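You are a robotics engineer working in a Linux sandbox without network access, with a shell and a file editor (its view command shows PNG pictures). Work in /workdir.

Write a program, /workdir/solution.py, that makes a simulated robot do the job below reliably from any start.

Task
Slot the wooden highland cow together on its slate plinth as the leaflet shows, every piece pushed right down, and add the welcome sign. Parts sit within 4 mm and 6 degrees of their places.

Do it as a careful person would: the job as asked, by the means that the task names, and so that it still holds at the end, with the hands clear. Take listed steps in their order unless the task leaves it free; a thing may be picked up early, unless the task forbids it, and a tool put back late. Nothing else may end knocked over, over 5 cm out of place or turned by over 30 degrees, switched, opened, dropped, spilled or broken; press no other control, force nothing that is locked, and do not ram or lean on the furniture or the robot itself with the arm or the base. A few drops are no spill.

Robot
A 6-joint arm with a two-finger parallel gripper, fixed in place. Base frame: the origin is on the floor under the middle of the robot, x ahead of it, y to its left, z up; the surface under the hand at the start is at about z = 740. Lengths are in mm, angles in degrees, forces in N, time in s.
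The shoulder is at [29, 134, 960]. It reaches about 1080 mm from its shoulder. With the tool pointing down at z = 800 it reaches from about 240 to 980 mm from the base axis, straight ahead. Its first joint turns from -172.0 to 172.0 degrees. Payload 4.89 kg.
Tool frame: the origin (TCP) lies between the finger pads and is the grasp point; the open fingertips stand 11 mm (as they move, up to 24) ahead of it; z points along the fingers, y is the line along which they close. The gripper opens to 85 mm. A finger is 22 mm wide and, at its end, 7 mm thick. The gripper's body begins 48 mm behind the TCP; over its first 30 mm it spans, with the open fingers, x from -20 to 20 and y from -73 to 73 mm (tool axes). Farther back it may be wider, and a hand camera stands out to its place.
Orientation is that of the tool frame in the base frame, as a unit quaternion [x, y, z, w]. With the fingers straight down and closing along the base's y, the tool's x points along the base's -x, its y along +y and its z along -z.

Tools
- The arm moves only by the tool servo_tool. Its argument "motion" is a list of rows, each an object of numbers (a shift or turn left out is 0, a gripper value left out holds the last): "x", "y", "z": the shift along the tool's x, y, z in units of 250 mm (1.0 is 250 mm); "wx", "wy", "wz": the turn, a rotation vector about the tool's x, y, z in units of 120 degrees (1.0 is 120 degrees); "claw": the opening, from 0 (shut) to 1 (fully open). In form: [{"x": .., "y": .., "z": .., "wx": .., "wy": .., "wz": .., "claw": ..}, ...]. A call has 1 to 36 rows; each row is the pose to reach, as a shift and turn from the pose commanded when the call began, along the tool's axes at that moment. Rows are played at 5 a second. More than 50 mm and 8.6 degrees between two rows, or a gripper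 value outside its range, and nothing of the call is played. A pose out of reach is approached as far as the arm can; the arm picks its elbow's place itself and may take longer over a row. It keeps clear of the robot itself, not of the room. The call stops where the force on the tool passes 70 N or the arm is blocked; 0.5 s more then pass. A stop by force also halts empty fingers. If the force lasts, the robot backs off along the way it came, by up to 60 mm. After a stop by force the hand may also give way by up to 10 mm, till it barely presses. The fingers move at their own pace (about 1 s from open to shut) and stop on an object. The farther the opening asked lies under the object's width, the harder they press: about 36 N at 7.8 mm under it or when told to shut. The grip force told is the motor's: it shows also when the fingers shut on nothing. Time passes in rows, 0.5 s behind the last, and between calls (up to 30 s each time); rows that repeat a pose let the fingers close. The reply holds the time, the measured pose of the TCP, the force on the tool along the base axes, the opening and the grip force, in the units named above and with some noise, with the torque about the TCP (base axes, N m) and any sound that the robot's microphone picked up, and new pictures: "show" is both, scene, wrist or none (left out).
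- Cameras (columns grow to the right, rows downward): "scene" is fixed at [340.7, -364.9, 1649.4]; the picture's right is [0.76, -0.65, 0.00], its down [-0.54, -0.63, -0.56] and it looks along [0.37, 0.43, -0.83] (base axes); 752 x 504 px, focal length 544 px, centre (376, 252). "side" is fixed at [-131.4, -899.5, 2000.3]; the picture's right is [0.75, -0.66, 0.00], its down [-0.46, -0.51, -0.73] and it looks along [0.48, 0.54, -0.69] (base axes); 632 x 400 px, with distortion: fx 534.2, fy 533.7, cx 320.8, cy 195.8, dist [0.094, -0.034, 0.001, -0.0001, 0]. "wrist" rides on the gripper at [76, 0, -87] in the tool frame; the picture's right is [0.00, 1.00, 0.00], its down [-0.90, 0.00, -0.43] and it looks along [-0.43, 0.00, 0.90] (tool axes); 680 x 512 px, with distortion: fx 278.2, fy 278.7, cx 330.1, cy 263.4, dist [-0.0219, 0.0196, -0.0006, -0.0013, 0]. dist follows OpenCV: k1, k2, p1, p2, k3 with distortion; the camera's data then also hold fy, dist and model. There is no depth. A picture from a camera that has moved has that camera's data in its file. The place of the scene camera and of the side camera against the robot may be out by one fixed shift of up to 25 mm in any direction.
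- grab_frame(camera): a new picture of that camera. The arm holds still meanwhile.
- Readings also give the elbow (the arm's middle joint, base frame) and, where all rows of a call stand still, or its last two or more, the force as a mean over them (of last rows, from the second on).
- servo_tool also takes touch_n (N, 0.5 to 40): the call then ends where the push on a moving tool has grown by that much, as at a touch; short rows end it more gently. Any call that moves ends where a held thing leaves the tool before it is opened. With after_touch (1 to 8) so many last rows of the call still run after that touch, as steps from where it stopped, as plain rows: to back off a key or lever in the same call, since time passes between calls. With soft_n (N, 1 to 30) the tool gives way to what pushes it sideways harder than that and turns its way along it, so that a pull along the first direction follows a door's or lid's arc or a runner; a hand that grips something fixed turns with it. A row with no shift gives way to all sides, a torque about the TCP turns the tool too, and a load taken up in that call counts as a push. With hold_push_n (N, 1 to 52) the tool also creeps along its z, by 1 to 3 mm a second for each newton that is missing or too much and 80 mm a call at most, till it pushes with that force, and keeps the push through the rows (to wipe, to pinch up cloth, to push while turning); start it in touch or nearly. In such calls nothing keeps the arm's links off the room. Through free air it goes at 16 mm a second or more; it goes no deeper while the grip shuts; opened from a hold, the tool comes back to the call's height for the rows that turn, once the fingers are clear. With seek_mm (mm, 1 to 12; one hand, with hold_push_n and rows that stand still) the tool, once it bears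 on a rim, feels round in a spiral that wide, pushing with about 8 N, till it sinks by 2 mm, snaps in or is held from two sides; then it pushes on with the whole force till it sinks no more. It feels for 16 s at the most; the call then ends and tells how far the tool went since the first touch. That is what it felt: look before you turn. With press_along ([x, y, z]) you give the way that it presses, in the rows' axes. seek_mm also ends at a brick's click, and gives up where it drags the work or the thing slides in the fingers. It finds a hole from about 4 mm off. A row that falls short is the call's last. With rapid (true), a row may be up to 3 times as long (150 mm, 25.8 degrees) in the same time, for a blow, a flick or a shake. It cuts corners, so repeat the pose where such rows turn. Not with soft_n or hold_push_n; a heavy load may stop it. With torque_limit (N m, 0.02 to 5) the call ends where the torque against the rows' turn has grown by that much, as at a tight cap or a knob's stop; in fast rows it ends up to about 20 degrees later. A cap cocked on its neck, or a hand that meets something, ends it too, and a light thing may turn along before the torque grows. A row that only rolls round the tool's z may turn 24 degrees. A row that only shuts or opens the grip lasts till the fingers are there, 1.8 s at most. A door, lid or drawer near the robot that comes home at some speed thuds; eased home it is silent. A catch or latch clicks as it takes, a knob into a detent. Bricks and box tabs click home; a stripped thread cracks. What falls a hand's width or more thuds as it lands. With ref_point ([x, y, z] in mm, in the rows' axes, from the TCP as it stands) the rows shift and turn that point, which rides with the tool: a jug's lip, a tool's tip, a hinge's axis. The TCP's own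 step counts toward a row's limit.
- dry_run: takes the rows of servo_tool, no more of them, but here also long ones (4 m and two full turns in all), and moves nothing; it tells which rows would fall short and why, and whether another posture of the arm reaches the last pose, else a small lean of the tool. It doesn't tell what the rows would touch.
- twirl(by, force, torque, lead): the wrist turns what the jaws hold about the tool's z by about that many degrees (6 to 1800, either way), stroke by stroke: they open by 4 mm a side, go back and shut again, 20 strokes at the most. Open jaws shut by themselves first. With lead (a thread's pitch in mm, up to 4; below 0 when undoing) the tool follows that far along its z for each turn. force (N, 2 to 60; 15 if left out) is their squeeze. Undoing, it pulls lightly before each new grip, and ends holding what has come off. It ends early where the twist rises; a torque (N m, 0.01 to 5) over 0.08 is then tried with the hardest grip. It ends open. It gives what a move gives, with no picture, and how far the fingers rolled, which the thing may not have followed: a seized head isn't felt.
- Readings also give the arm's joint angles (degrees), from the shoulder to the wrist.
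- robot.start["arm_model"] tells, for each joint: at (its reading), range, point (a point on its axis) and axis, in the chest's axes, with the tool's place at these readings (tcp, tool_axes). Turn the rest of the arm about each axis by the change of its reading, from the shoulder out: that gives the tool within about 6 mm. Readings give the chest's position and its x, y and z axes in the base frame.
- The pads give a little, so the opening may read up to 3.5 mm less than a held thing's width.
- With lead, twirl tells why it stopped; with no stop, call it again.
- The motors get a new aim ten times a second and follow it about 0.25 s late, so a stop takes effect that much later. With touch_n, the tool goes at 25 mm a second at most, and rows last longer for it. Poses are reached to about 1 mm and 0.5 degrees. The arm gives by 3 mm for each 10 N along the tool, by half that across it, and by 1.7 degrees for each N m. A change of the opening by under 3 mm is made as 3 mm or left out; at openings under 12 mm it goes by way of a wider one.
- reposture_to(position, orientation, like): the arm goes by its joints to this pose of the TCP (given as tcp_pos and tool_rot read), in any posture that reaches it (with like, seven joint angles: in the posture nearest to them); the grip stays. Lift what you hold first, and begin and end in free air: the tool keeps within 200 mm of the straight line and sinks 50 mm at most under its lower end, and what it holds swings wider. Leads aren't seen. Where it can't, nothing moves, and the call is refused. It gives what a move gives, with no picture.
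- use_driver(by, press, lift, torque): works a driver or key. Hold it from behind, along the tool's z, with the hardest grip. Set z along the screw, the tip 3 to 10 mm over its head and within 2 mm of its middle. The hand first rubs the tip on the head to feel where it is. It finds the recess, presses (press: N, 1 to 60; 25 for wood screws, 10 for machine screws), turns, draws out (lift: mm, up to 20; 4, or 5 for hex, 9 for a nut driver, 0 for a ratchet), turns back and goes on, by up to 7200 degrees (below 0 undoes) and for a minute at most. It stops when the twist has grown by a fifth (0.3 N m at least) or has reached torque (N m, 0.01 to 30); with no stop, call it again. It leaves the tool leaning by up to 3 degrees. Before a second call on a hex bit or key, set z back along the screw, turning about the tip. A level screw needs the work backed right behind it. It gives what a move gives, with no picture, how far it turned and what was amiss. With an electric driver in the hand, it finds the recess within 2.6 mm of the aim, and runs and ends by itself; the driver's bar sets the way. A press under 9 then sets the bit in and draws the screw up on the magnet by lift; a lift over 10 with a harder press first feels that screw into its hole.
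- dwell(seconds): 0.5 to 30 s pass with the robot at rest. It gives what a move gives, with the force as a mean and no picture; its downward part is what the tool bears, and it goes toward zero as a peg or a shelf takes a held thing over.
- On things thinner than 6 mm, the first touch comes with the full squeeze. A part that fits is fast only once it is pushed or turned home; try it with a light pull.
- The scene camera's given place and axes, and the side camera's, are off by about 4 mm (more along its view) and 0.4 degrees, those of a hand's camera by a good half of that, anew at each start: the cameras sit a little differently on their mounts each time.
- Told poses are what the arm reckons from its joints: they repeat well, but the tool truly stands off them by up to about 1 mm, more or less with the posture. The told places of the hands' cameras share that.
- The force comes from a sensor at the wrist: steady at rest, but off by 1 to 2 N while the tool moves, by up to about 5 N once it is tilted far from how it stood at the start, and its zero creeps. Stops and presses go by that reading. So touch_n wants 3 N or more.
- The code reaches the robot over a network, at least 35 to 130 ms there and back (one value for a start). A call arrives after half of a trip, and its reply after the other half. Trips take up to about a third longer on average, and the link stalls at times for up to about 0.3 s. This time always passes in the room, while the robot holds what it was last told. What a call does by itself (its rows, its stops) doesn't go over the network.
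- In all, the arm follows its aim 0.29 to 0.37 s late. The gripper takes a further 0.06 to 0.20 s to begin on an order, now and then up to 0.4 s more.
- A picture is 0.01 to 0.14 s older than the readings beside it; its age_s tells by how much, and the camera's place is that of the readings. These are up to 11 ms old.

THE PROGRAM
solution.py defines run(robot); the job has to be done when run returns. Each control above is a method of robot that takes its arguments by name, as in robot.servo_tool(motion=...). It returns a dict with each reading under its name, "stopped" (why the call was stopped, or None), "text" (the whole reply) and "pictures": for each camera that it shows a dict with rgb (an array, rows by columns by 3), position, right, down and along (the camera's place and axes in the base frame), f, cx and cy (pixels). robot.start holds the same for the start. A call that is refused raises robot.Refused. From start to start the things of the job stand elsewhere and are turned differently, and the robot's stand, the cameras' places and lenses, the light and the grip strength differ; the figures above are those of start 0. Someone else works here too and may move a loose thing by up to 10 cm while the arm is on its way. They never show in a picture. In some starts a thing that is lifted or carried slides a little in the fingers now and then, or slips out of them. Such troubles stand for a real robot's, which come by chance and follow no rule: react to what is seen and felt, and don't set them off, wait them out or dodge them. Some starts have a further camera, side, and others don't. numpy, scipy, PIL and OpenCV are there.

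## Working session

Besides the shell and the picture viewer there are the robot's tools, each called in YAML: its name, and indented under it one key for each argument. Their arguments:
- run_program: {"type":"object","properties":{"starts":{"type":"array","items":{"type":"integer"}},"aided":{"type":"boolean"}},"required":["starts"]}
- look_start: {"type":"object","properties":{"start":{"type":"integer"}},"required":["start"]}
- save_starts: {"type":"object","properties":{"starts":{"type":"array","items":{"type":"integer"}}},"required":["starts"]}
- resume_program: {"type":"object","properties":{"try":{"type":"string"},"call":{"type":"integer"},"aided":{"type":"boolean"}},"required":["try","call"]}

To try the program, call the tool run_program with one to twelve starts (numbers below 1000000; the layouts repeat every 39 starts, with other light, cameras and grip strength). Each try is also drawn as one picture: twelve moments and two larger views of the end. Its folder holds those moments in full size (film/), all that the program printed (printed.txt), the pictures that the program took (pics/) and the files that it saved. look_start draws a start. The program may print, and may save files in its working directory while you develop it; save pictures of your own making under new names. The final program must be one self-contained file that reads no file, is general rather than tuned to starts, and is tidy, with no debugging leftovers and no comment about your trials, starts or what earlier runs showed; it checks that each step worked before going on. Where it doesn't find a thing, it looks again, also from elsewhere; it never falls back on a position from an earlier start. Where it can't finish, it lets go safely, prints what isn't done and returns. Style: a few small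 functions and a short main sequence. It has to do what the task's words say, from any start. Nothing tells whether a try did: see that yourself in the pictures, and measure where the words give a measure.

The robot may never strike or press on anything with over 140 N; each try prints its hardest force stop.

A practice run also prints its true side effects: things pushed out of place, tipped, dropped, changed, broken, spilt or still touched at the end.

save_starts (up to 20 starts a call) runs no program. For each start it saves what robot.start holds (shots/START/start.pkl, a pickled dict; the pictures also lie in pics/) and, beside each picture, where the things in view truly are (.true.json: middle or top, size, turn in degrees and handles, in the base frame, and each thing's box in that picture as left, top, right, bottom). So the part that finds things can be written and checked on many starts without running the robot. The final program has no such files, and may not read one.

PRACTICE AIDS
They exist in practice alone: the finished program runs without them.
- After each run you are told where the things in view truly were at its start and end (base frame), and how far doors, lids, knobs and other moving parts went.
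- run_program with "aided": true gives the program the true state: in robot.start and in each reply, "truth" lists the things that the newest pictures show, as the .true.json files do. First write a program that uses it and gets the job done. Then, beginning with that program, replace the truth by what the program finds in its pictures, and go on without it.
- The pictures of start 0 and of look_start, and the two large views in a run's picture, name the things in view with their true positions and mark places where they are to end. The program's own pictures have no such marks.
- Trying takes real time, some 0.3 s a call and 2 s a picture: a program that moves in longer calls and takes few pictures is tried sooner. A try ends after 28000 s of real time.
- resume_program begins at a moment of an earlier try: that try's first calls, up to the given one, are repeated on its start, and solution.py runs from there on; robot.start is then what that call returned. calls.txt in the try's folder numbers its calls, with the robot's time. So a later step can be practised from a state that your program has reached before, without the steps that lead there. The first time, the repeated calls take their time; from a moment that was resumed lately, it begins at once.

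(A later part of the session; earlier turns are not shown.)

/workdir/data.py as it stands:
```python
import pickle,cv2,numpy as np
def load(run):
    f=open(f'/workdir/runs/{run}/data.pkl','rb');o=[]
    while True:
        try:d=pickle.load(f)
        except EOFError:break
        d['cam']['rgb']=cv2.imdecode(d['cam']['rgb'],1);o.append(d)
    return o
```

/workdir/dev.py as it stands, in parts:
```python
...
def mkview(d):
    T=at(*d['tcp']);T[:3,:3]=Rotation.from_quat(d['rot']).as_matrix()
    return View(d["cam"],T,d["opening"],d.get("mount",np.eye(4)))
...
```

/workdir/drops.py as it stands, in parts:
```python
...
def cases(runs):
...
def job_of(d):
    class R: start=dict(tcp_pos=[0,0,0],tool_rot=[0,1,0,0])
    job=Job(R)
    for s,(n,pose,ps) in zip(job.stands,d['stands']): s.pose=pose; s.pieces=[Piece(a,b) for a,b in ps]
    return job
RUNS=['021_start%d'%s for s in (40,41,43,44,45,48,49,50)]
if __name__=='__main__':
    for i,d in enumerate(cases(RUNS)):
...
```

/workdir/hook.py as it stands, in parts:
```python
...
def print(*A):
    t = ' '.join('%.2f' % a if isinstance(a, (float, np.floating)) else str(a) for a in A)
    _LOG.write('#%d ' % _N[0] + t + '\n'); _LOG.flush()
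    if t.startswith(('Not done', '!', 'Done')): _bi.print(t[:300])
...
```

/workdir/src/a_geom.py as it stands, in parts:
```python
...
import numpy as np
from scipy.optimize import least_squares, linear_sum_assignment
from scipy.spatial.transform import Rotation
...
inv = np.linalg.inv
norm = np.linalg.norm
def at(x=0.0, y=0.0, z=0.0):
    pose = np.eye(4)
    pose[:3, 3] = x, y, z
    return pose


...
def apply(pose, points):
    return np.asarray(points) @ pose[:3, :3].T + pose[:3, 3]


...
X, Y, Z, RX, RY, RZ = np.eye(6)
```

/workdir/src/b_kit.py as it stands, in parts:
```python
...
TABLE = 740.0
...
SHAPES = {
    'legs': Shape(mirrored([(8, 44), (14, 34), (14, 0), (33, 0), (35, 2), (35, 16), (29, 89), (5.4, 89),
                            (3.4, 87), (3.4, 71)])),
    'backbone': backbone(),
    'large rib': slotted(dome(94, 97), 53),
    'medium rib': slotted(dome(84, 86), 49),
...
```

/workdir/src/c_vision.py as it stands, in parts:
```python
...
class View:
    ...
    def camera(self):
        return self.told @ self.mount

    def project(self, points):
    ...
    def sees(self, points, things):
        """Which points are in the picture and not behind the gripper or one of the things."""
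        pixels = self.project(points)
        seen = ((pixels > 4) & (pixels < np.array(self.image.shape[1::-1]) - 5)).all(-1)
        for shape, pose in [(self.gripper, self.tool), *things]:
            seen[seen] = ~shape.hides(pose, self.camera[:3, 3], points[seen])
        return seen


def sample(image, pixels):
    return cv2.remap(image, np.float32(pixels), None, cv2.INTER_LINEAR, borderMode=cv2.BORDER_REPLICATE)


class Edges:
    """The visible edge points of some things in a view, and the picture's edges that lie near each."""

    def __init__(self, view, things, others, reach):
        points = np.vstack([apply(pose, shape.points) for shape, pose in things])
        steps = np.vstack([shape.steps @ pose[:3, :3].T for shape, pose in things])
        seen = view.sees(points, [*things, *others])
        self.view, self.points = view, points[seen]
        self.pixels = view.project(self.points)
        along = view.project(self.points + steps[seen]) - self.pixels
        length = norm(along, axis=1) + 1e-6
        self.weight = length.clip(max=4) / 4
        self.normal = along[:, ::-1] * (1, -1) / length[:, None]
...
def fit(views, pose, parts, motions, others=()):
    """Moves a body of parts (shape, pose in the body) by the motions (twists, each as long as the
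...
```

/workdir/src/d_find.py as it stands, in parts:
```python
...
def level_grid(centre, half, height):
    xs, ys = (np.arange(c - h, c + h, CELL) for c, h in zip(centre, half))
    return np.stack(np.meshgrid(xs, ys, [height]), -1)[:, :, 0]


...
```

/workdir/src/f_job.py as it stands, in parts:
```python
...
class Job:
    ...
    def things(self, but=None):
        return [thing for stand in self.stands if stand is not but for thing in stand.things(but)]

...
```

```bash
cd /workdir && python - <<'E'
s=open('src/c_vision.py').read()
s=s.replace('''        return seen


def sample(''','''        return seen

    def edge_field(self):
        """The picture's edges, as complex numbers with twice the angle of their normals."""
        square = ((self.slopes[0] + 1j * self.slopes[1]) ** 2).sum(2)
        return square / (np.abs(square) + 20)

    def ignore(self, things):
        """Wipes out the edges that belong to these things."""
        edges = Edges(self, things, [], 1)
        known = np.zeros(self.image.shape[:2], complex)
        known[tuple(np.rint(edges.pixels[:, ::-1]).astype(int).T)] = (edges.normal @ (1, 1j)) ** 2
        known = gaussian_filter(known, 1.5, radius=2)
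        product = self.edge_field() * known.conj()
        for slope in self.slopes:
            slope[product.real > 0.6 * np.abs(product)] = 0


def sample(''')
open('src/c_vision.py','w').write(s)
s=open('src/a_geom.py').read()
s=s.replace('from scipy.optimize','from scipy.ndimage import gaussian_filter\nfrom scipy.optimize')
open('src/a_geom.py','w').write(s)
E
cat > loc.py <<'E'
from drops import *
class EdgeVolume:
    """For each cell of the room over the table: a tensor that tells how well the views show an edge along any way."""
    CELL = 3.0
    def __init__(self, views, centre, half, things):
        self.origin = np.array([centre[0] - half, centre[1] - half, TABLE - self.CELL])
        self.size = np.int32(np.array([2 * half, 2 * half, 180]) / self.CELL)
        self.points = self.origin + self.CELL * np.indices(self.size).reshape(3, -1).T
        total, count = 0, 2
        for view in views:
            pixels, seen = view.project(self.points), view.sees(self.points, things)
            field = gaussian_filter(view.edge_field(), 1.3)
            value = seen * field[tuple(np.rint(pixels[:, ::-1] * seen[:, None]).astype(int).T)]
            axes = np.stack([(view.project(self.points + axis) - pixels) @ (1, 1j) for axis in np.eye(3)], 1)
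            axes = np.complex64(axes / (norm(axes, axis=1, keepdims=True) + 1e-9))
            total, count = total - (np.complex64(value.conj())[:, None, None] * axes[:, None] * axes[..., None]).real, count + seen
        self.tensors = total / np.float32(count)[:, None, None]
        self.tensors[self.points[:, 2] < TABLE] = -0.2 * np.eye(3)

    def score(self, turns, centres, points, ways):
        cells = np.rint((points @ turns.transpose(0, 2, 1) + centres[:, None] - self.origin) / self.CELL).astype(int)
        tensors = self.tensors[np.ravel_multi_index(cells.T, self.size, mode='clip').T]
        ways = np.float32(ways @ turns.transpose(0, 2, 1))
        return np.einsum('nmi,nmij,nmj->n', ways, tensors, ways) / len(points)

def frames(ways, random):
    second = np.cross(ways, random.normal(size=ways.shape))
    second /= norm(second, axis=1, keepdims=True)
    return np.stack([ways, second, np.cross(ways, second)], 2)

def guesses(volume, shape, count=8):
    random = np.random.default_rng(0)
    keep = np.flatnonzero((np.abs(shape.steps[:, 1]) < 0.1))
    keep = random.choice(keep, 90, replace=False)
    middle = (shape.low + shape.high) / 2
    points, ways = shape.points[keep] - middle, shape.steps[keep] / norm(shape.steps[keep], axis=1, keepdims=True)
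    strong = np.argsort(-norm(volume.tensors, axis=(1, 2)))[:60000]
    values, vectors = np.linalg.eigh(volume.tensors[strong])
    best = np.argsort(-values[:, 2])[:12000]
    pool = []
    for _ in range(15):
        cell, own = random.choice(best, 20000), random.integers(len(points), size=20000)
        turns = frames(vectors[cell, :, 2] * random.choice((-1, 1), (20000, 1)), random) @ frames(ways[own], random).transpose(0, 2, 1)
        centres = volume.points[strong[cell]] - np.einsum('nij,nj->ni', turns, points[own])
        top = np.argsort(-volume.score(turns, centres, points[:45], ways[:45]))[:200]
        pool.append((turns[top], centres[top]))
    turns, centres = map(np.concatenate, zip(*pool))
    scores = volume.score(turns, centres, points, ways)
    for k in range(240):
        size = random.choice((1, 2, 4, 12), (len(turns), 1))
        new_turns = Rotation.from_rotvec(random.normal(size=centres.shape) * size.clip(max=5) / norm(middle - shape.low)).as_matrix() @ turns
        new_centres = centres + np.einsum('nij,nj->ni', turns, random.normal(size=centres.shape) * size * (.8, .3, .8))
        new = volume.score(new_turns, new_centres, points, ways)
        better = new > scores
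        turns[better], centres[better], scores[better] = new_turns[better], new_centres[better], new[better]
        order = np.argsort(-scores)[:max(300, int(len(scores) * .985))]
        turns, centres, scores = turns[order], centres[order], scores[order]
    poses = []
    for turn, centre, sc in zip(turns, centres, scores):
        pose = at(*centre); pose[:3, :3] = turn; pose = pose @ at(*-middle)
        if len(poses) < count and all(norm(apply(pose, middle) - apply(o, middle)) > 5 or abs(pose[:3,2]@o[:3,2])<.97 for o, _ in poses):
            poses.append((pose, sc))
    return poses

def refine(views, shape, pose, things):
    middle = at(*(shape.low + shape.high) / 2); parts = [(shape, inv(middle))]
    pose, _ = fit(views, pose @ middle, parts, [2*X, 2*Y, 2*Z, 4*RX, 3*RY, 3*RZ], things)
    pose, score = fit(views, pose, parts, [X, Y, Z, 2*RX, RY, RZ], things)
    return pose @ inv(middle), score

if __name__=='__main__':
  sel=[int(a) for a in sys.argv[1:]]
  for i,d in enumerate(cases(RUNS)):
    t=d['truth']
    if sel and i not in sel or not sel and t['centre'][2]<700 and i!=10: continue
    t0=time.time(); job=job_of(d); things=job.things(); V=[mkview(v) for v in d['views']]; shape=SHAPES[d['name']]
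    for v in V: v.ignore(things)
    vol=EdgeVolume(V,d['spot'],200,things); t1=time.time()
    G=guesses(vol,shape); t2=time.time()
    R=sorted([(*refine(V,shape,p,things),s,k) for k,(p,s) in enumerate(G)],key=lambda r:-r[1]); t3=time.time()
    mid=(shape.low+shape.high)/2
    print(i,d['name'],'t %.0f %.0f %.0f'%(t1-t0,t2-t1,t3-t2),' | '.join('%s %.2f v%.2f k%d'%(np.int32(apply(p,mid)-t['centre']),sc,s,k) for p,sc,s,k in R[:3]),flush=True)
    pickle.dump(R,open(f'v/loc{i}.pkl','wb'))
E
timeout 570 python loc.py 0 1 2 3 4 5 6 7 8 10
```

```text
0 legs t 15 3 1 [ 218 -181   14] 0.37 v0.19 k0 | [ 219 -188   17] 0.36 v0.19 k6 | [ 267 -205    1] 0.29 v0.19 k1
1 legs t 15 3 1 [143  56 -18] 0.35 v0.17 k0 | [141  55 -16] 0.33 v0.17 k1 | [137  57 -14] 0.31 v0.17 k2
2 legs t 15 3 1 [ 86 -23 -18] 0.30 v0.16 k4 | [ 85 -17 -15] 0.30 v0.16 k3 | [ 85 -44 -14] 0.29 v0.16 k6
3 large rib t 15 3 1 [-1  2  1] 0.60 v0.19 k2 | [-1  2  1] 0.60 v0.21 k0 | [-1  2  1] 0.60 v0.20 k1
4 medium rib t 14 3 1 [ 26 137   4] 0.30 v0.15 k1 | [ 27 138   0] 0.30 v0.15 k3 | [ 28 139  -3] 0.29 v0.14 k5
5 medium rib t 13 3 1 [0 2 0] 0.50 v0.19 k0 | [0 2 0] 0.49 v0.18 k1 | [0 1 1] 0.44 v0.17 k2
6 horns t 13 3 1 [0 0 0] 0.58 v0.17 k3 | [0 0 0] 0.57 v0.20 k0 | [0 0 0] 0.57 v0.14 k7
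7 face t 13 3 1 [100 -23  -5] 0.23 v0.11 k4 | [104 -25 -11] 0.23 v0.11 k2 | [ 98 -25 -10] 0.22 v0.11 k0
8 muzzle t 12 3 1 [-1  2  1] 0.62 v0.25 k0 | [-1  2  1] 0.62 v0.19 k2 | [-1  2  1] 0.62 v0.23 k1
10 large rib t 15 4 1 [ 616 -329  779] 0.32 v0.15 k2 | [ 613 -334  782] 0.31 v0.15 k1 | [ 617 -316  779] 0.31 v0.15 k5
```

```bash
cd /workdir && cat > loc2.py <<'E'
from loc import *
ims=[]
for i,d in enumerate(cases(RUNS)):
    if i not in (0,2,4,7): continue
    t=d['truth'];job=job_of(d); things=job.things(); V=[mkview(v) for v in d['views']]
    for v in V: v.ignore(things)
    vol=EdgeVolume(V,d['spot'],200,things)
    ev=np.linalg.eigvalsh(vol.tensors)[:,2].reshape(vol.size)
    m=np.uint8((ev.max(2)[::-1,::-1]*400).clip(0,255)); m=cv2.cvtColor(cv2.resize(m,(384,384)),cv2.COLOR_GRAY2BGR)
    c=(vol.size[:2]-1-(np.array(t['centre'])-vol.origin)[:2]/3)*384/133
    cv2.circle(m,(int(c[1]),int(c[0])),3,(0,0,255),-1)
    v=V[3]; a=cv2.resize(np.uint8(v.image[...,::-1]),(510,384)); e=cv2.resize(np.uint8(abs(v.edge_field())*255),(510,384),interpolation=cv2.INTER_AREA)
    ims.append(np.hstack([a,cv2.cvtColor(e,cv2.COLOR_GRAY2BGR),m]))
cv2.imwrite('v/a.png',np.vstack(ims))
E
python loc2.py
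```

```text
(no output)
```

View /workdir/v/a.png

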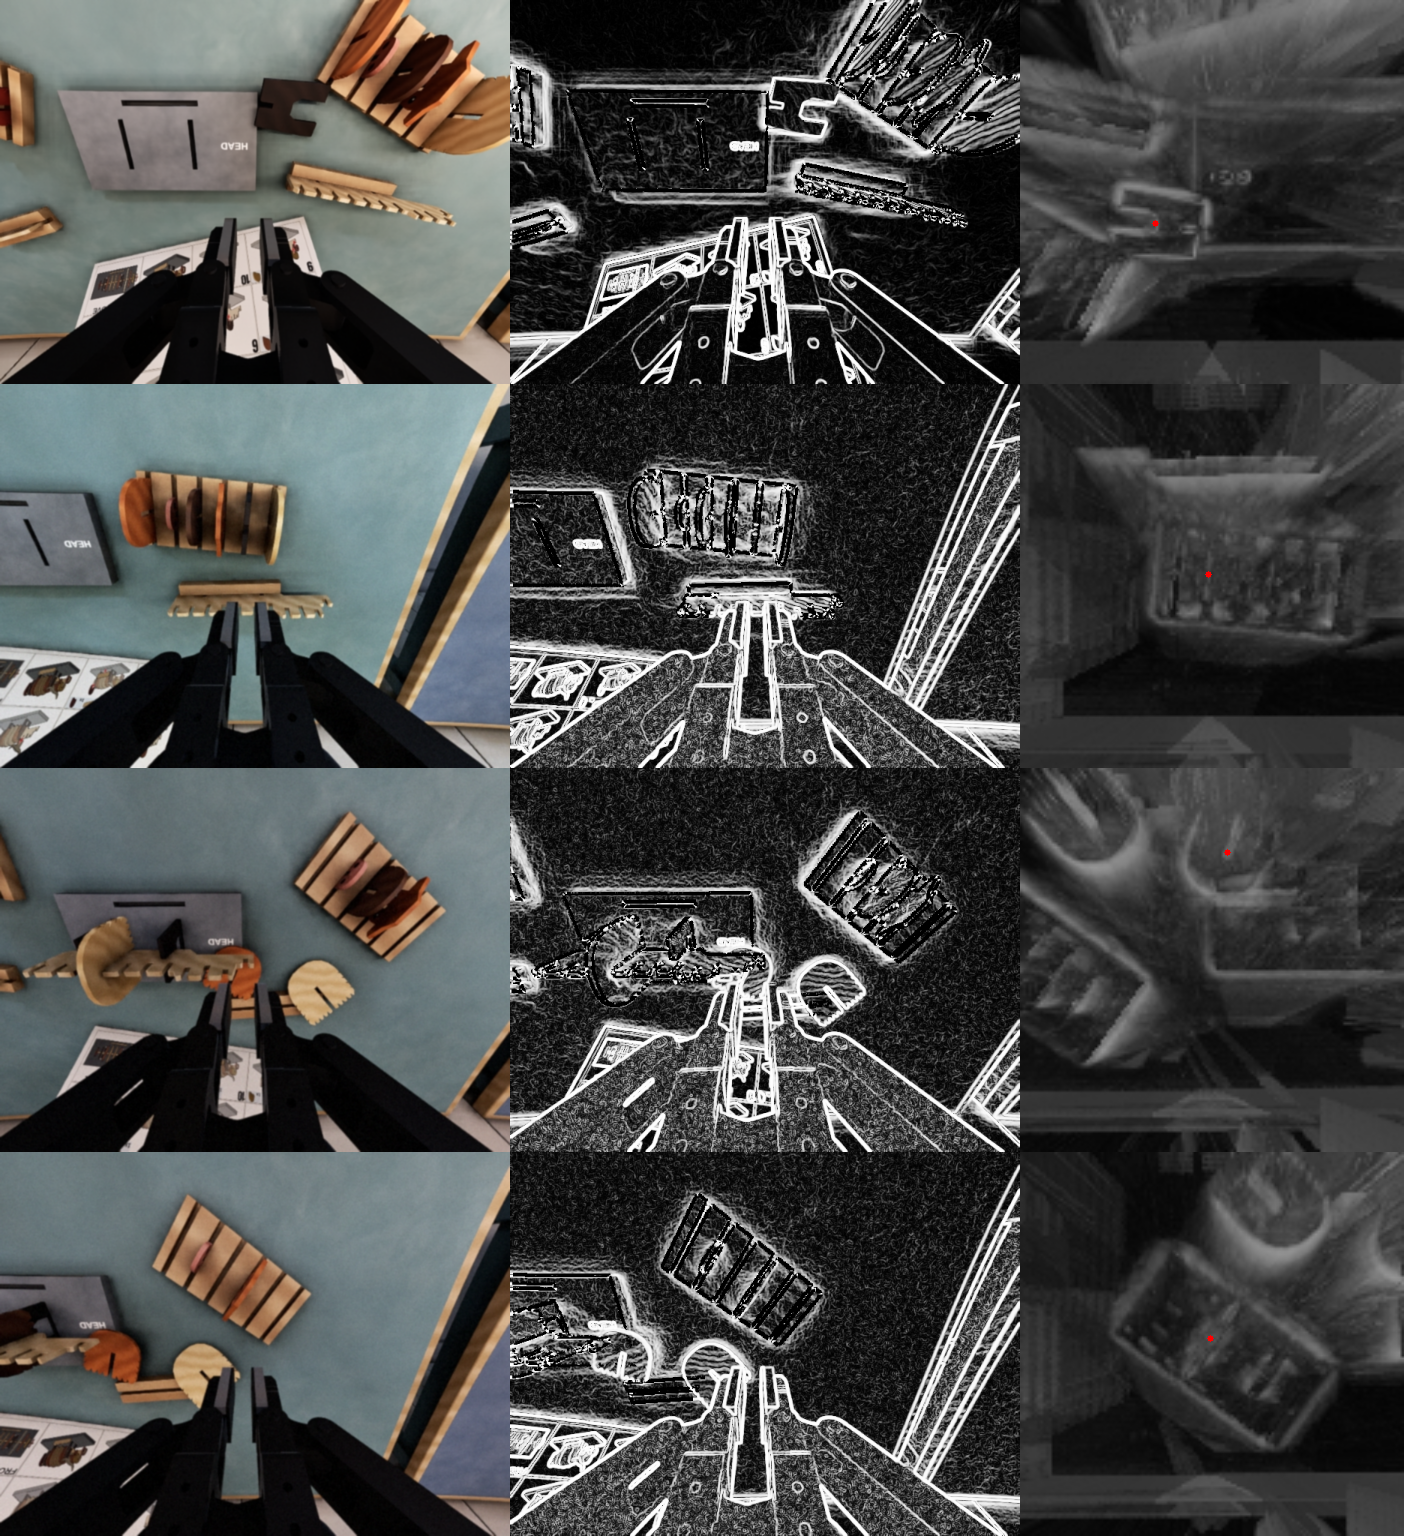

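```bash
cd /workdir && python - <<'E'
s=open('loc.py').read()
s=s.replace("field = gaussian_filter(view.edge_field(), 1.3)","field = view.edge_field(); field = 2 * (gaussian_filter(field, 1.0) - gaussian_filter(field, 4))")
s=s.replace("""            pixels, seen = view.project(self.points), view.sees(self.points, things)
""","""            pixels, seen = view.project(self.points), view.sees(self.points, things)
""")
open('loc.py','w').write(s)
s=open('src/c_vision.py').read()
s=s.replace("return square / (np.abs(square) + 20)","return square / (np.abs(square) + 60)")
open('src/c_vision.py','w').write(s)
E
timeout 570 python loc.py 0 1 2 4 7 9 10 11 12 13 14 15 16 17 20 21 22 23 24 26 27 28 29 31 32 33 34
```

```text
0 legs t 15 3 1 [0 0 1] 0.61 v0.16 k0 | [0 0 1] 0.61 v0.09 k7 | [0 0 3] 0.44 v0.11 k1
1 legs t 14 4 0 [107 266 171] 0.24 v0.11 k0 | [ 70 266 188] 0.17 v0.11 k1 | [130 293 179] 0.00 v0.11 k2
2 legs t 15 3 1 [ 69 235 230] 0.22 v0.15 k2 | [ 69 243 175] 0.07 v0.15 k1 | [ 69 243 188] 0.07 v0.14 k6
4 medium rib t 13 4 1 [-1  2  0] 0.48 v0.08 k4 | [-1  2  0] 0.48 v0.12 k0 | [ 46 160  35] 0.36 v0.08 k5
7 face t 13 4 1 [122 -72 -19] 0.23 v0.07 k7 | [127 -78 -21] 0.18 v0.08 k1 | [  93 -195    1] 0.17 v0.08 k2
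9 legs t 15 4 1 [ 214 -118  125] 0.20 v0.10 k1 | [ 221 -116  156] 0.16 v0.13 k0 | [182 245 168] 0.14 v0.09 k3
10 large rib t 15 4 1 [ 650 -391  821] 0.30 v0.08 k6 | [ 637 -396  837] 0.27 v0.08 k3 | [ 649 -422  821] 0.23 v0.08 k0
11 medium rib t 14 3 1 [1 1 1] 0.49 v0.11 k1 | [1 2 0] 0.49 v0.16 k0 | [268 -80  13] 0.14 v0.09 k6
12 medium rib t 14 3 1 [ 60 238  23] 0.42 v0.07 k2 | [ 49 207  52] 0.41 v0.07 k4 | [ 52 208  45] 0.40 v0.07 k3
13 face t 14 4 0 [-116  248  161] 0.57 v0.07 k6 | [-116  233  165] 0.42 v0.07 k4 | [  -8 -197  -24] 0.21 v0.07 k5
14 muzzle t 13 3 1 [0 1 1] 0.63 v0.21 k1 | [0 1 1] 0.63 v0.25 k0 | [0 1 1] 0.63 v0.17 k4
15 fringe t 12 3 1 [1 0 1] 0.44 v0.18 k0 | [0 0 1] 0.44 v0.13 k4 | [0 0 1] 0.43 v0.14 k3
16 sign t 11 3 0 [0 1 0] 0.59 v0.17 k0 | [76 85 28] 0.44 v0.16 k1 | [145 435 198] 0.00 v0.15 k2
17 tail t 11 3 1 [1 1 1] 0.44 v0.15 k1 | [1 1 0] 0.43 v0.15 k0 | [ 220 -201   -6] 0.30 v0.10 k7
20 medium rib t 13 3 1 [-1  1  0] 0.56 v0.17 k0 | [-1  1  0] 0.56 v0.16 k1 | [-1  1  1] 0.54 v0.09 k7
21 small rib t 13 4 1 [-1  0  1] 0.45 v0.11 k1 | [-1  0  1] 0.45 v0.14 k0 | [ 181 -122   14] 0.39 v0.09 k4
22 fringe t 13 3 1 [-112    4  169] 0.43 v0.07 k2 | [-112   -5  171] 0.41 v0.07 k5 | [ 138 -193   64] 0.41 v0.07 k6
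23 tail t 12 3 1 [180  87   1] 0.47 v0.10 k5 | [176  87   6] 0.46 v0.11 k0 | [174  94   6] 0.45 v0.10 k2
24 large rib t 15 4 1 [-1  0  1] 0.54 v0.15 k0 | [359 -93  22] 0.18 v0.10 k2 | [ 365 -100   21] 0.18 v0.10 k4
26 horns t 13 3 1 [-262  -28    5] 0.50 v0.06 k4 | [195  75  43] 0.24 v0.06 k3 | [152  84 106] 0.20 v0.06 k1
27 muzzle t 13 3 1 [0 0 0] 0.61 v0.19 k1 | [-1  0  0] 0.60 v0.21 k0 | [0 0 2] 0.56 v0.13 k4
28 fringe t 13 3 1 [0 0 0] 0.50 v0.18 k0 | [0 0 3] 0.45 v0.11 k2 | [ 0 -1  3] 0.43 v0.14 k1
29 large rib t 14 3 1 [-1 -1  5] 0.46 v0.13 k0 | [ 0 -3 11] 0.37 v0.10 k2 | [-1  0  1] 0.28 v0.09 k5
31 small rib t 14 4 2 [-121   -1  135] 0.61 v0.07 k5 | [-120    4  137] 0.50 v0.07 k3 | [-120   17  137] 0.48 v0.07 k2
32 muzzle t 13 3 1 [0 0 0] 0.60 v0.19 k0 | [-1  0  0] 0.56 v0.17 k1 | [0 1 0] 0.56 v0.15 k3
33 fringe t 12 3 0 [ 120 -232   65] 0.53 v0.08 k6 | [ 121 -217   63] 0.48 v0.08 k3 | [ 116 -206   70] 0.47 v0.08 k2
34 tail t 12 3 0 [193  -1 143] 0.67 v0.08 k2 | [196  -4 100] 0.60 v0.07 k7 | [194  -4 106] 0.51 v0.07 k6
```

```bash
cd /workdir && python - <<'E'
s=open('loc.py').read()
a=s.index('class EdgeVolume'); b=s.index('def frames')
s=s[:a]+'''class EdgeVolume:
    CELL = 3.0
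    def __init__(self, views, centre, half, things):
        self.origin = np.array([centre[0] - half, centre[1] - half, TABLE - self.CELL])
        self.size = np.int32(np.array([2 * half, 2 * half, 135]) / self.CELL)
        self.points = self.origin + self.CELL * np.indices(self.size).reshape(3, -1).T
        self.shown, self.seen = np.zeros((2, len(self.points), 3, 3), np.float32)
        for view in views:
            seen = view.sees(self.points, things)
            points = self.points[seen]
            pixels = view.project(points)
            field = view.edge_field(); field = 2 * (gaussian_filter(field, 1.0) - gaussian_filter(field, 4))
            value = np.complex64(field[tuple(np.rint(pixels[:, ::-1]).astype(int).T)].conj())
            axes = np.stack([(view.project(points + axis) - pixels) @ (1, 1j) for axis in np.eye(3)], 1)
            axes = np.complex64(axes / norm(axes, axis=1, keepdims=True))
            self.shown[seen] -= (value[:, None, None] * axes[:, None] * axes[..., None]).real
            self.seen[seen] += (axes[:, None] * axes[..., None].conj()).real
        self.shown[self.points[:, 2] < TABLE] = -np.eye(3)
        self.tensors = self.shown
        self.both = np.stack([self.shown, self.seen], 1).reshape(-1, 2, 9)

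    def score(self, turns, centres, points, ways):
        places = points @ turns.transpose(0, 2, 1) + centres[:, None]
        cells = np.rint((places - self.origin) / self.CELL).astype(int)
        both = self.both[np.ravel_multi_index(cells.T, self.size, mode='clip').T]
        ways = np.float32(ways @ turns.transpose(0, 2, 1))
        shown, seen = np.einsum('nmki,nmi->kn', both, (ways[..., None] * ways[..., None, :]).reshape(*ways.shape[:2], 9)) / len(points)
        return shown / np.sqrt(seen + .5) - 0.02 * (places[..., 2].min(1) - TABLE - 25).clip(0)

'''+s[b:]
open('loc.py','w').write(s)
E
timeout 570 python loc.py 1 2 4 7 9 10 12 13 21 22 23 26 29 31 33 34
```

```text
1 legs t 10 6 1 [-29 237 -24] 0.41 v0.36 k0 | [-43 245 -18] 0.37 v0.33 k3 | [-43 247 -14] 0.29 v0.33 k1
2 legs t 10 6 1 [136 -61 -40] 0.46 v0.43 k0 | [133   1 -36] 0.46 v0.41 k4 | [133   9 -36] 0.46 v0.43 k1
4 medium rib t 9 6 1 [-1  2  0] 0.48 v0.47 k1 | [-1  2  0] 0.48 v0.39 k5 | [-1  2  0] 0.48 v0.50 k0
7 face t 9 6 1 [124 -72 -25] 0.24 v0.35 k3 | [126 -76 -24] 0.23 v0.34 k5 | [128 -78 -23] 0.22 v0.38 k1
9 legs t 11 6 1 [119 -98 -36] 0.39 v0.32 k3 | [119 -94 -35] 0.39 v0.32 k2 | [122 -84 -35] 0.38 v0.32 k4
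10 large rib t 10 6 1 [ 632 -421  790] 0.32 v0.33 k2 | [ 634 -385  789] 0.30 v0.32 k4 | [ 626 -415  804] 0.20 v0.31 k6
12 medium rib t 10 6 1 [ 73 196 -10] 0.40 v0.31 k3 | [ 61 215  22] 0.38 v0.30 k7 | [ 70 203   0] 0.32 v0.34 k0
13 face t 10 6 1 [  24 -243   -4] 0.31 v0.29 k4 | [  25 -216   -8] 0.26 v0.29 k3 | [  24 -221   -5] 0.25 v0.30 k1
21 small rib t 9 6 1 [-1  0  1] 0.45 v0.66 k0 | [-1  0  1] 0.45 v0.42 k2 | [198 -41  11] 0.44 v0.36 k6
22 fringe t 10 6 1 [151 105 -21] 0.30 v0.29 k0 | [153  97 -20] 0.27 v0.29 k3 | [110 197 -10] 0.23 v0.29 k6
23 tail t 9 6 1 [170  88  12] 0.47 v0.42 k7 | [176  87   7] 0.46 v0.46 k1 | [160  -7   8] 0.40 v0.43 k5
26 horns t 10 7 1 [-1  0  0] 0.47 v0.28 k0 | [-13 240 -38] 0.29 v0.26 k3 | [-20 270 -32] 0.26 v0.27 k2
29 large rib t 11 6 1 [-1  0  1] 0.56 v0.44 k2 | [-1  0  1] 0.56 v0.48 k1 | [-1  0  2] 0.54 v0.54 k0
31 small rib t 10 6 1 [-137   44   -7] 0.34 v0.28 k7 | [-137   29   -8] 0.34 v0.29 k1 | [-137   14   -7] 0.34 v0.29 k3
33 fringe t 9 6 1 [ 150 -215   23] 0.45 v0.22 k7 | [ 151 -215   22] 0.39 v0.25 k3 | [13  4 19] 0.19 v0.23 k6
34 tail t 9 7 1 [ 127 -144  -24] 0.32 v0.23 k2 | [ 122 -137  -25] 0.31 v0.22 k6 | [ 120 -134  -21] 0.30 v0.22 k7
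```

```bash
cd /workdir && cat > loc2.py <<'E'
from loc import *
ims=[]
for i,d in enumerate(cases(RUNS)):
    t=d['truth'];job=job_of(d); things=job.things(); V=[mkview(v) for v in d['views']]; shape=SHAPES[d['name']]
    f=lambda: max(fit(V,d['home']@at(x),[(shape,np.eye(4))],[6*X,6*RX],things)[1] for x in (0,-10,10,-20,20))
    a=f()
    for v in V: v.ignore(things)
    print(i,d['name'],'IN' if i in (2,7,9,12,13,22,31,33) else '','%.2f %.2f'%(a,f()),end=' | ')
    if i in (1,23,26,34):
        row=[]
        for v in V[0],V[3],V[5]:
            p=np.int32(v.project(np.array(t['centre']))); im=cv2.copyMakeBorder(np.uint8(v.image[...,::-1]),200,200,200,200,0)
            row.append(cv2.resize(im[p[1]+110:p[1]+290,p[0]+90:p[0]+310],None,fx=1.5,fy=1.5))
        ims.append(np.hstack(row))
cv2.imwrite('v/a.png',np.vstack(ims))
E
python loc2.py
```

```text
0 legs  0.14 0.10 | 1 legs  0.23 0.08 | 2 legs IN 0.39 0.33 | 3 large rib  0.16 0.04 | 4 medium rib  0.23 0.08 | 5 medium rib  0.25 0.07 | 6 horns  0.12 0.05 | 7 face IN 0.46 0.37 | 8 muzzle  0.24 0.07 | 9 legs IN 0.49 0.36 | 10 large rib  0.07 0.07 | 11 medium rib  0.20 0.13 | 12 medium rib IN 0.36 0.30 | 13 face IN 0.47 0.38 | 14 muzzle  0.17 0.11 | 15 fringe  0.31 0.10 | 16 sign  0.22 0.12 | 17 tail  0.47 0.15 | 18 large rib  0.07 0.05 | 19 medium rib  0.24 0.07 | 20 medium rib  0.16 0.08 | 21 small rib  0.15 0.08 | 22 fringe IN 0.51 0.29 | 23 tail  0.24 0.09 | 24 large rib  0.06 0.05 | 25 small rib  0.28 0.07 | 26 horns  0.22 0.08 | 27 muzzle  0.33 0.05 | 28 fringe  0.22 0.04 | 29 large rib  0.08 0.08 | 30 small rib  0.32 0.06 | 31 small rib IN 0.31 0.20 | 32 muzzle  0.18 0.04 | 33 fringe IN 0.54 0.32 | 34 tail  0.23 0.04 | 
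```

View /workdir/v/a.png

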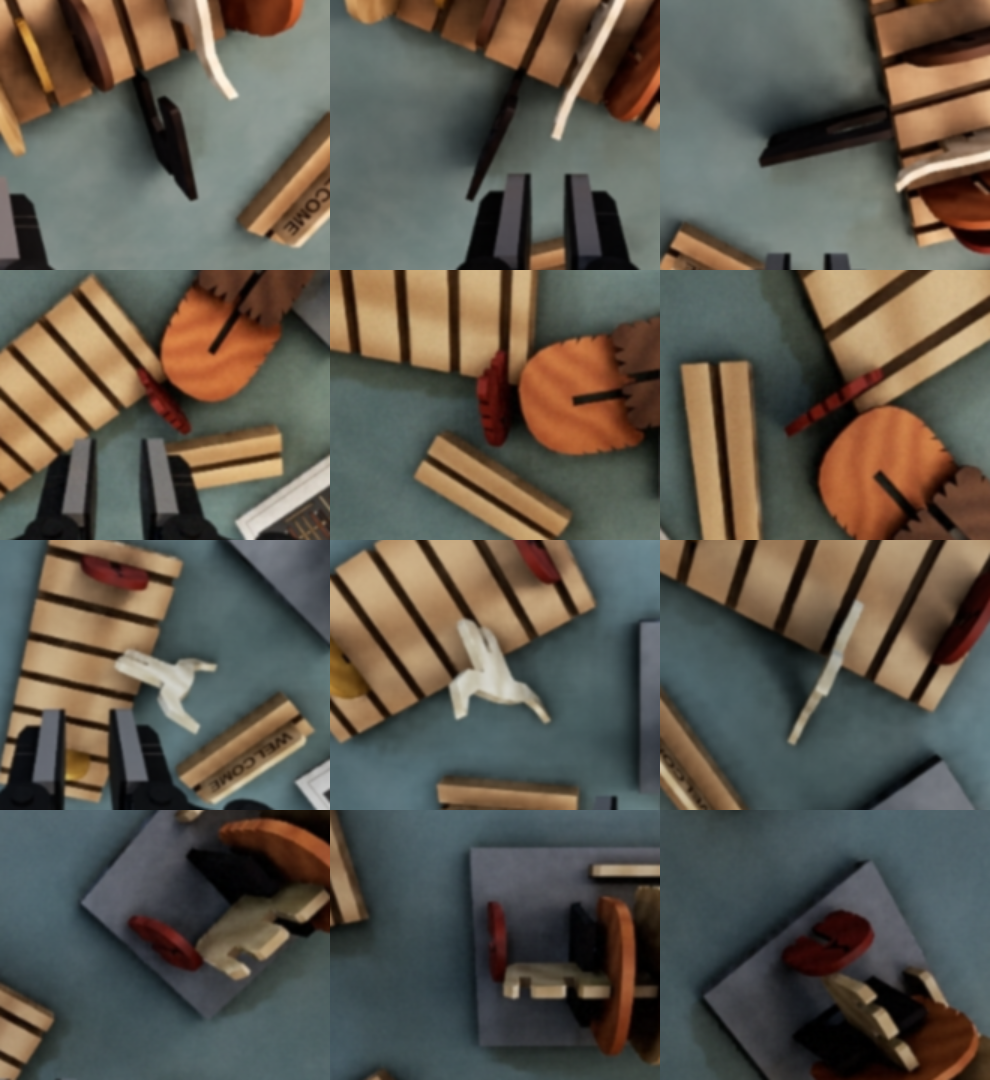

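```bash
cd /workdir && cat > t5.py <<'E'
from dev import *
ims=[]
for run in ['020_start40','020_start41','020_start43','020_start44','020_start49','020_start50']:
    D=data.load(run); V=[mkview(d) for d in D[:6]]
    P=[t for d in D for t in d['truth'] if 'plinth' in t['name']][0]['centre']
    g=level_grid((880,0),(380,760),TABLE)
    tot=0;cnt=1e-6
    for v in V:
        w=v.sees(g.reshape(-1,3),[]).reshape(g.shape[:2])/(1+(norm(g[...,:2]-v.camera[:2,3],axis=2)/100)**6)
        tot=tot+sample(v.image,v.project(g))*w[...,None];cnt=cnt+w
    im=np.uint8(tot/cnt[...,None])[...,::-1].copy()
    def px(x,y): return (int((x-500)/2),int((y+760)/2))
    cv2.rectangle(im,px(P[0]+130,P[1]-210),px(P[0]+330,P[1]+210),(0,0,255),1)
    for x in (600,): cv2.line(im,px(x,-760),px(x,760),(0,255,0),1)
    ims.append(np.ascontiguousarray(np.transpose(im,(1,0,2))[::-1,::-1]))
cv2.imwrite('v/a.png',np.vstack([np.hstack(ims[i:i+2]) for i in (0,2,4)]))
E
python t5.py
```

```text
(no output)
```

View /workdir/v/a.png

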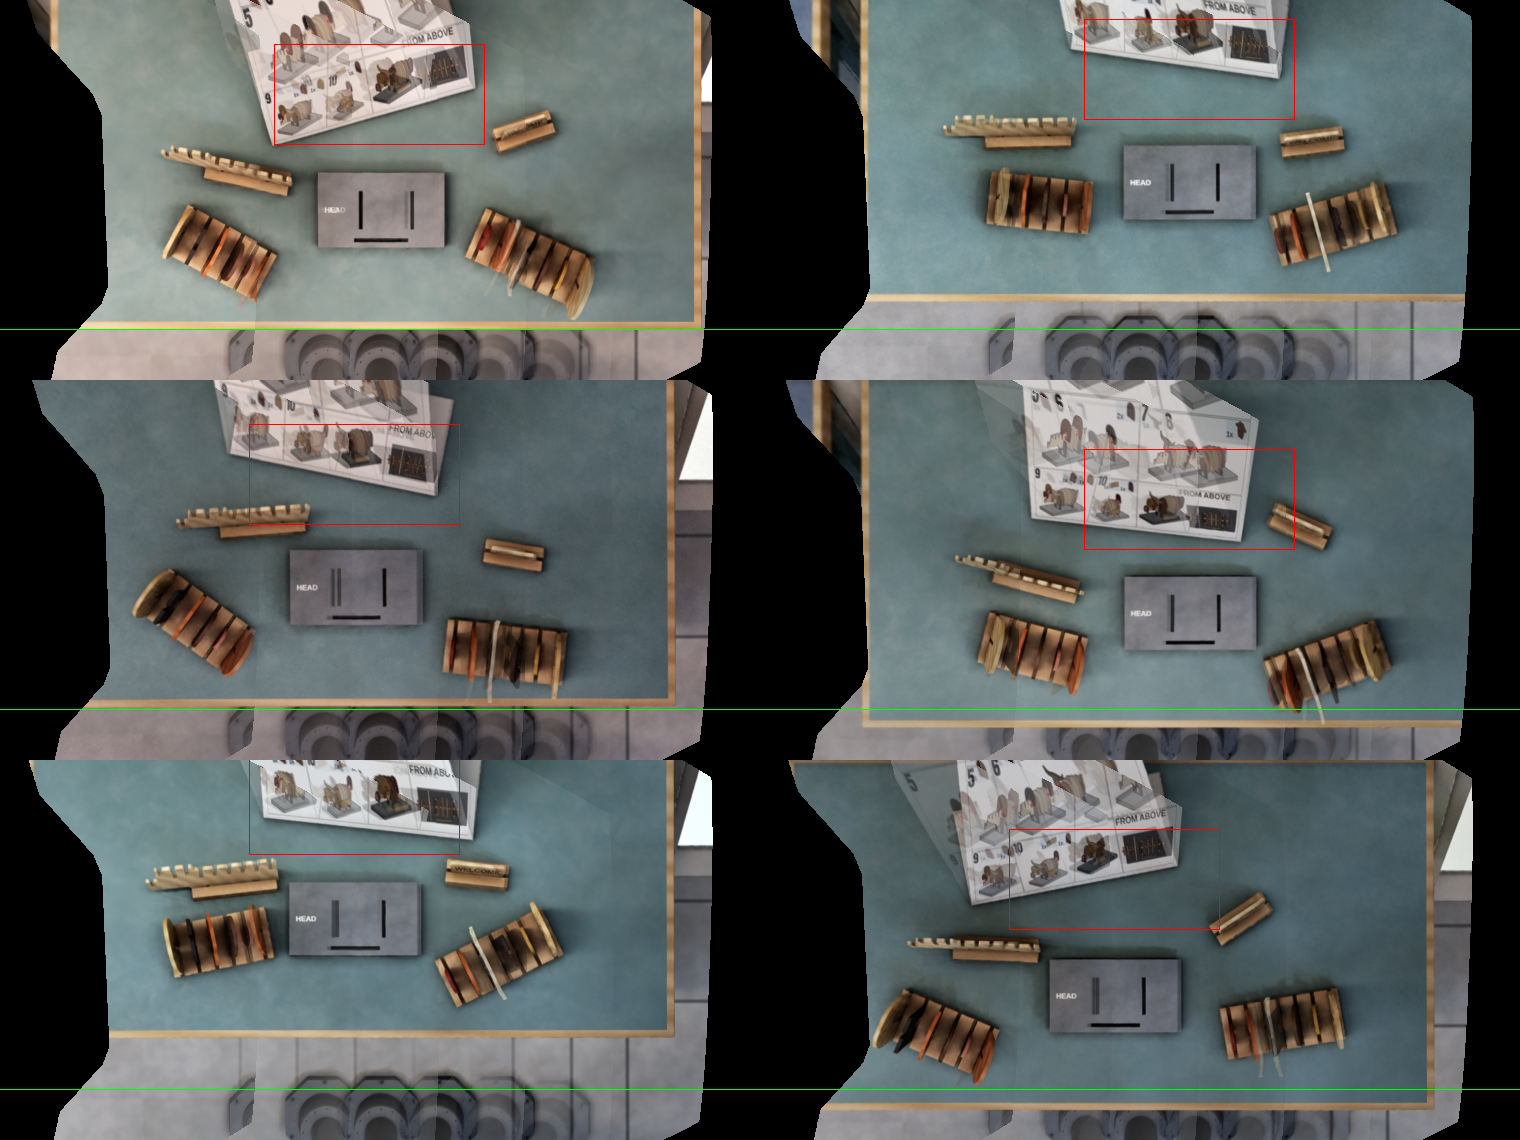

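```bash
cd /workdir
cp -r src src_v1 && python - <<'E'
import pickle
s=pickle.load(open('/workdir/shots/0/start.pkl','rb')) if __import__('os').path.exists('/workdir/shots/0/start.pkl') else None
print(s and [(j['range']) for j in s['arm_model']['joints']] if s and 'joints' in s['arm_model'] else s and s['arm_model'])
E
```

```text
{'at': [13.04, 12.14, 0.0, 93.48, 105.63, 90.01, 13.09], 'range': [[-170.0, 170.0], [-95.0, 112.0], [0.0, 0.0], [2.0, 164.0], [-66.0, 273.0], [-170.0, 170.0], [-175.0, 175.0]], 'point': [[60.0, 0.0, 0.0], [28.9, 134.4, 0.0], [28.9, 134.4, 0.0], [145.5, 27.0, 415.5], [513.3, 112.1, 309.9], [484.7, 235.9, 309.9], [582.1, 258.4, 210.0]], 'axis': [[0.0, 0.0, 1.0], [-0.2256, 0.9742, 0.0], [0.0, 0.0, 0.0], [-0.2256, 0.9742, 0.0], [0.2256, -0.9742, 0.0], [-0.9742, -0.2256, -0.0001], [0.0001, -0.0001, -1.0]], 'slides': [False, False, False, False, False, False, False], 'tcp': [582.1, 258.4, 67.9], 'tool_axes': [[-1.0, 0.001, -0.0001], [0.001, 1.0, -0.0001], [0.0001, -0.0001, -1.0]]}
```

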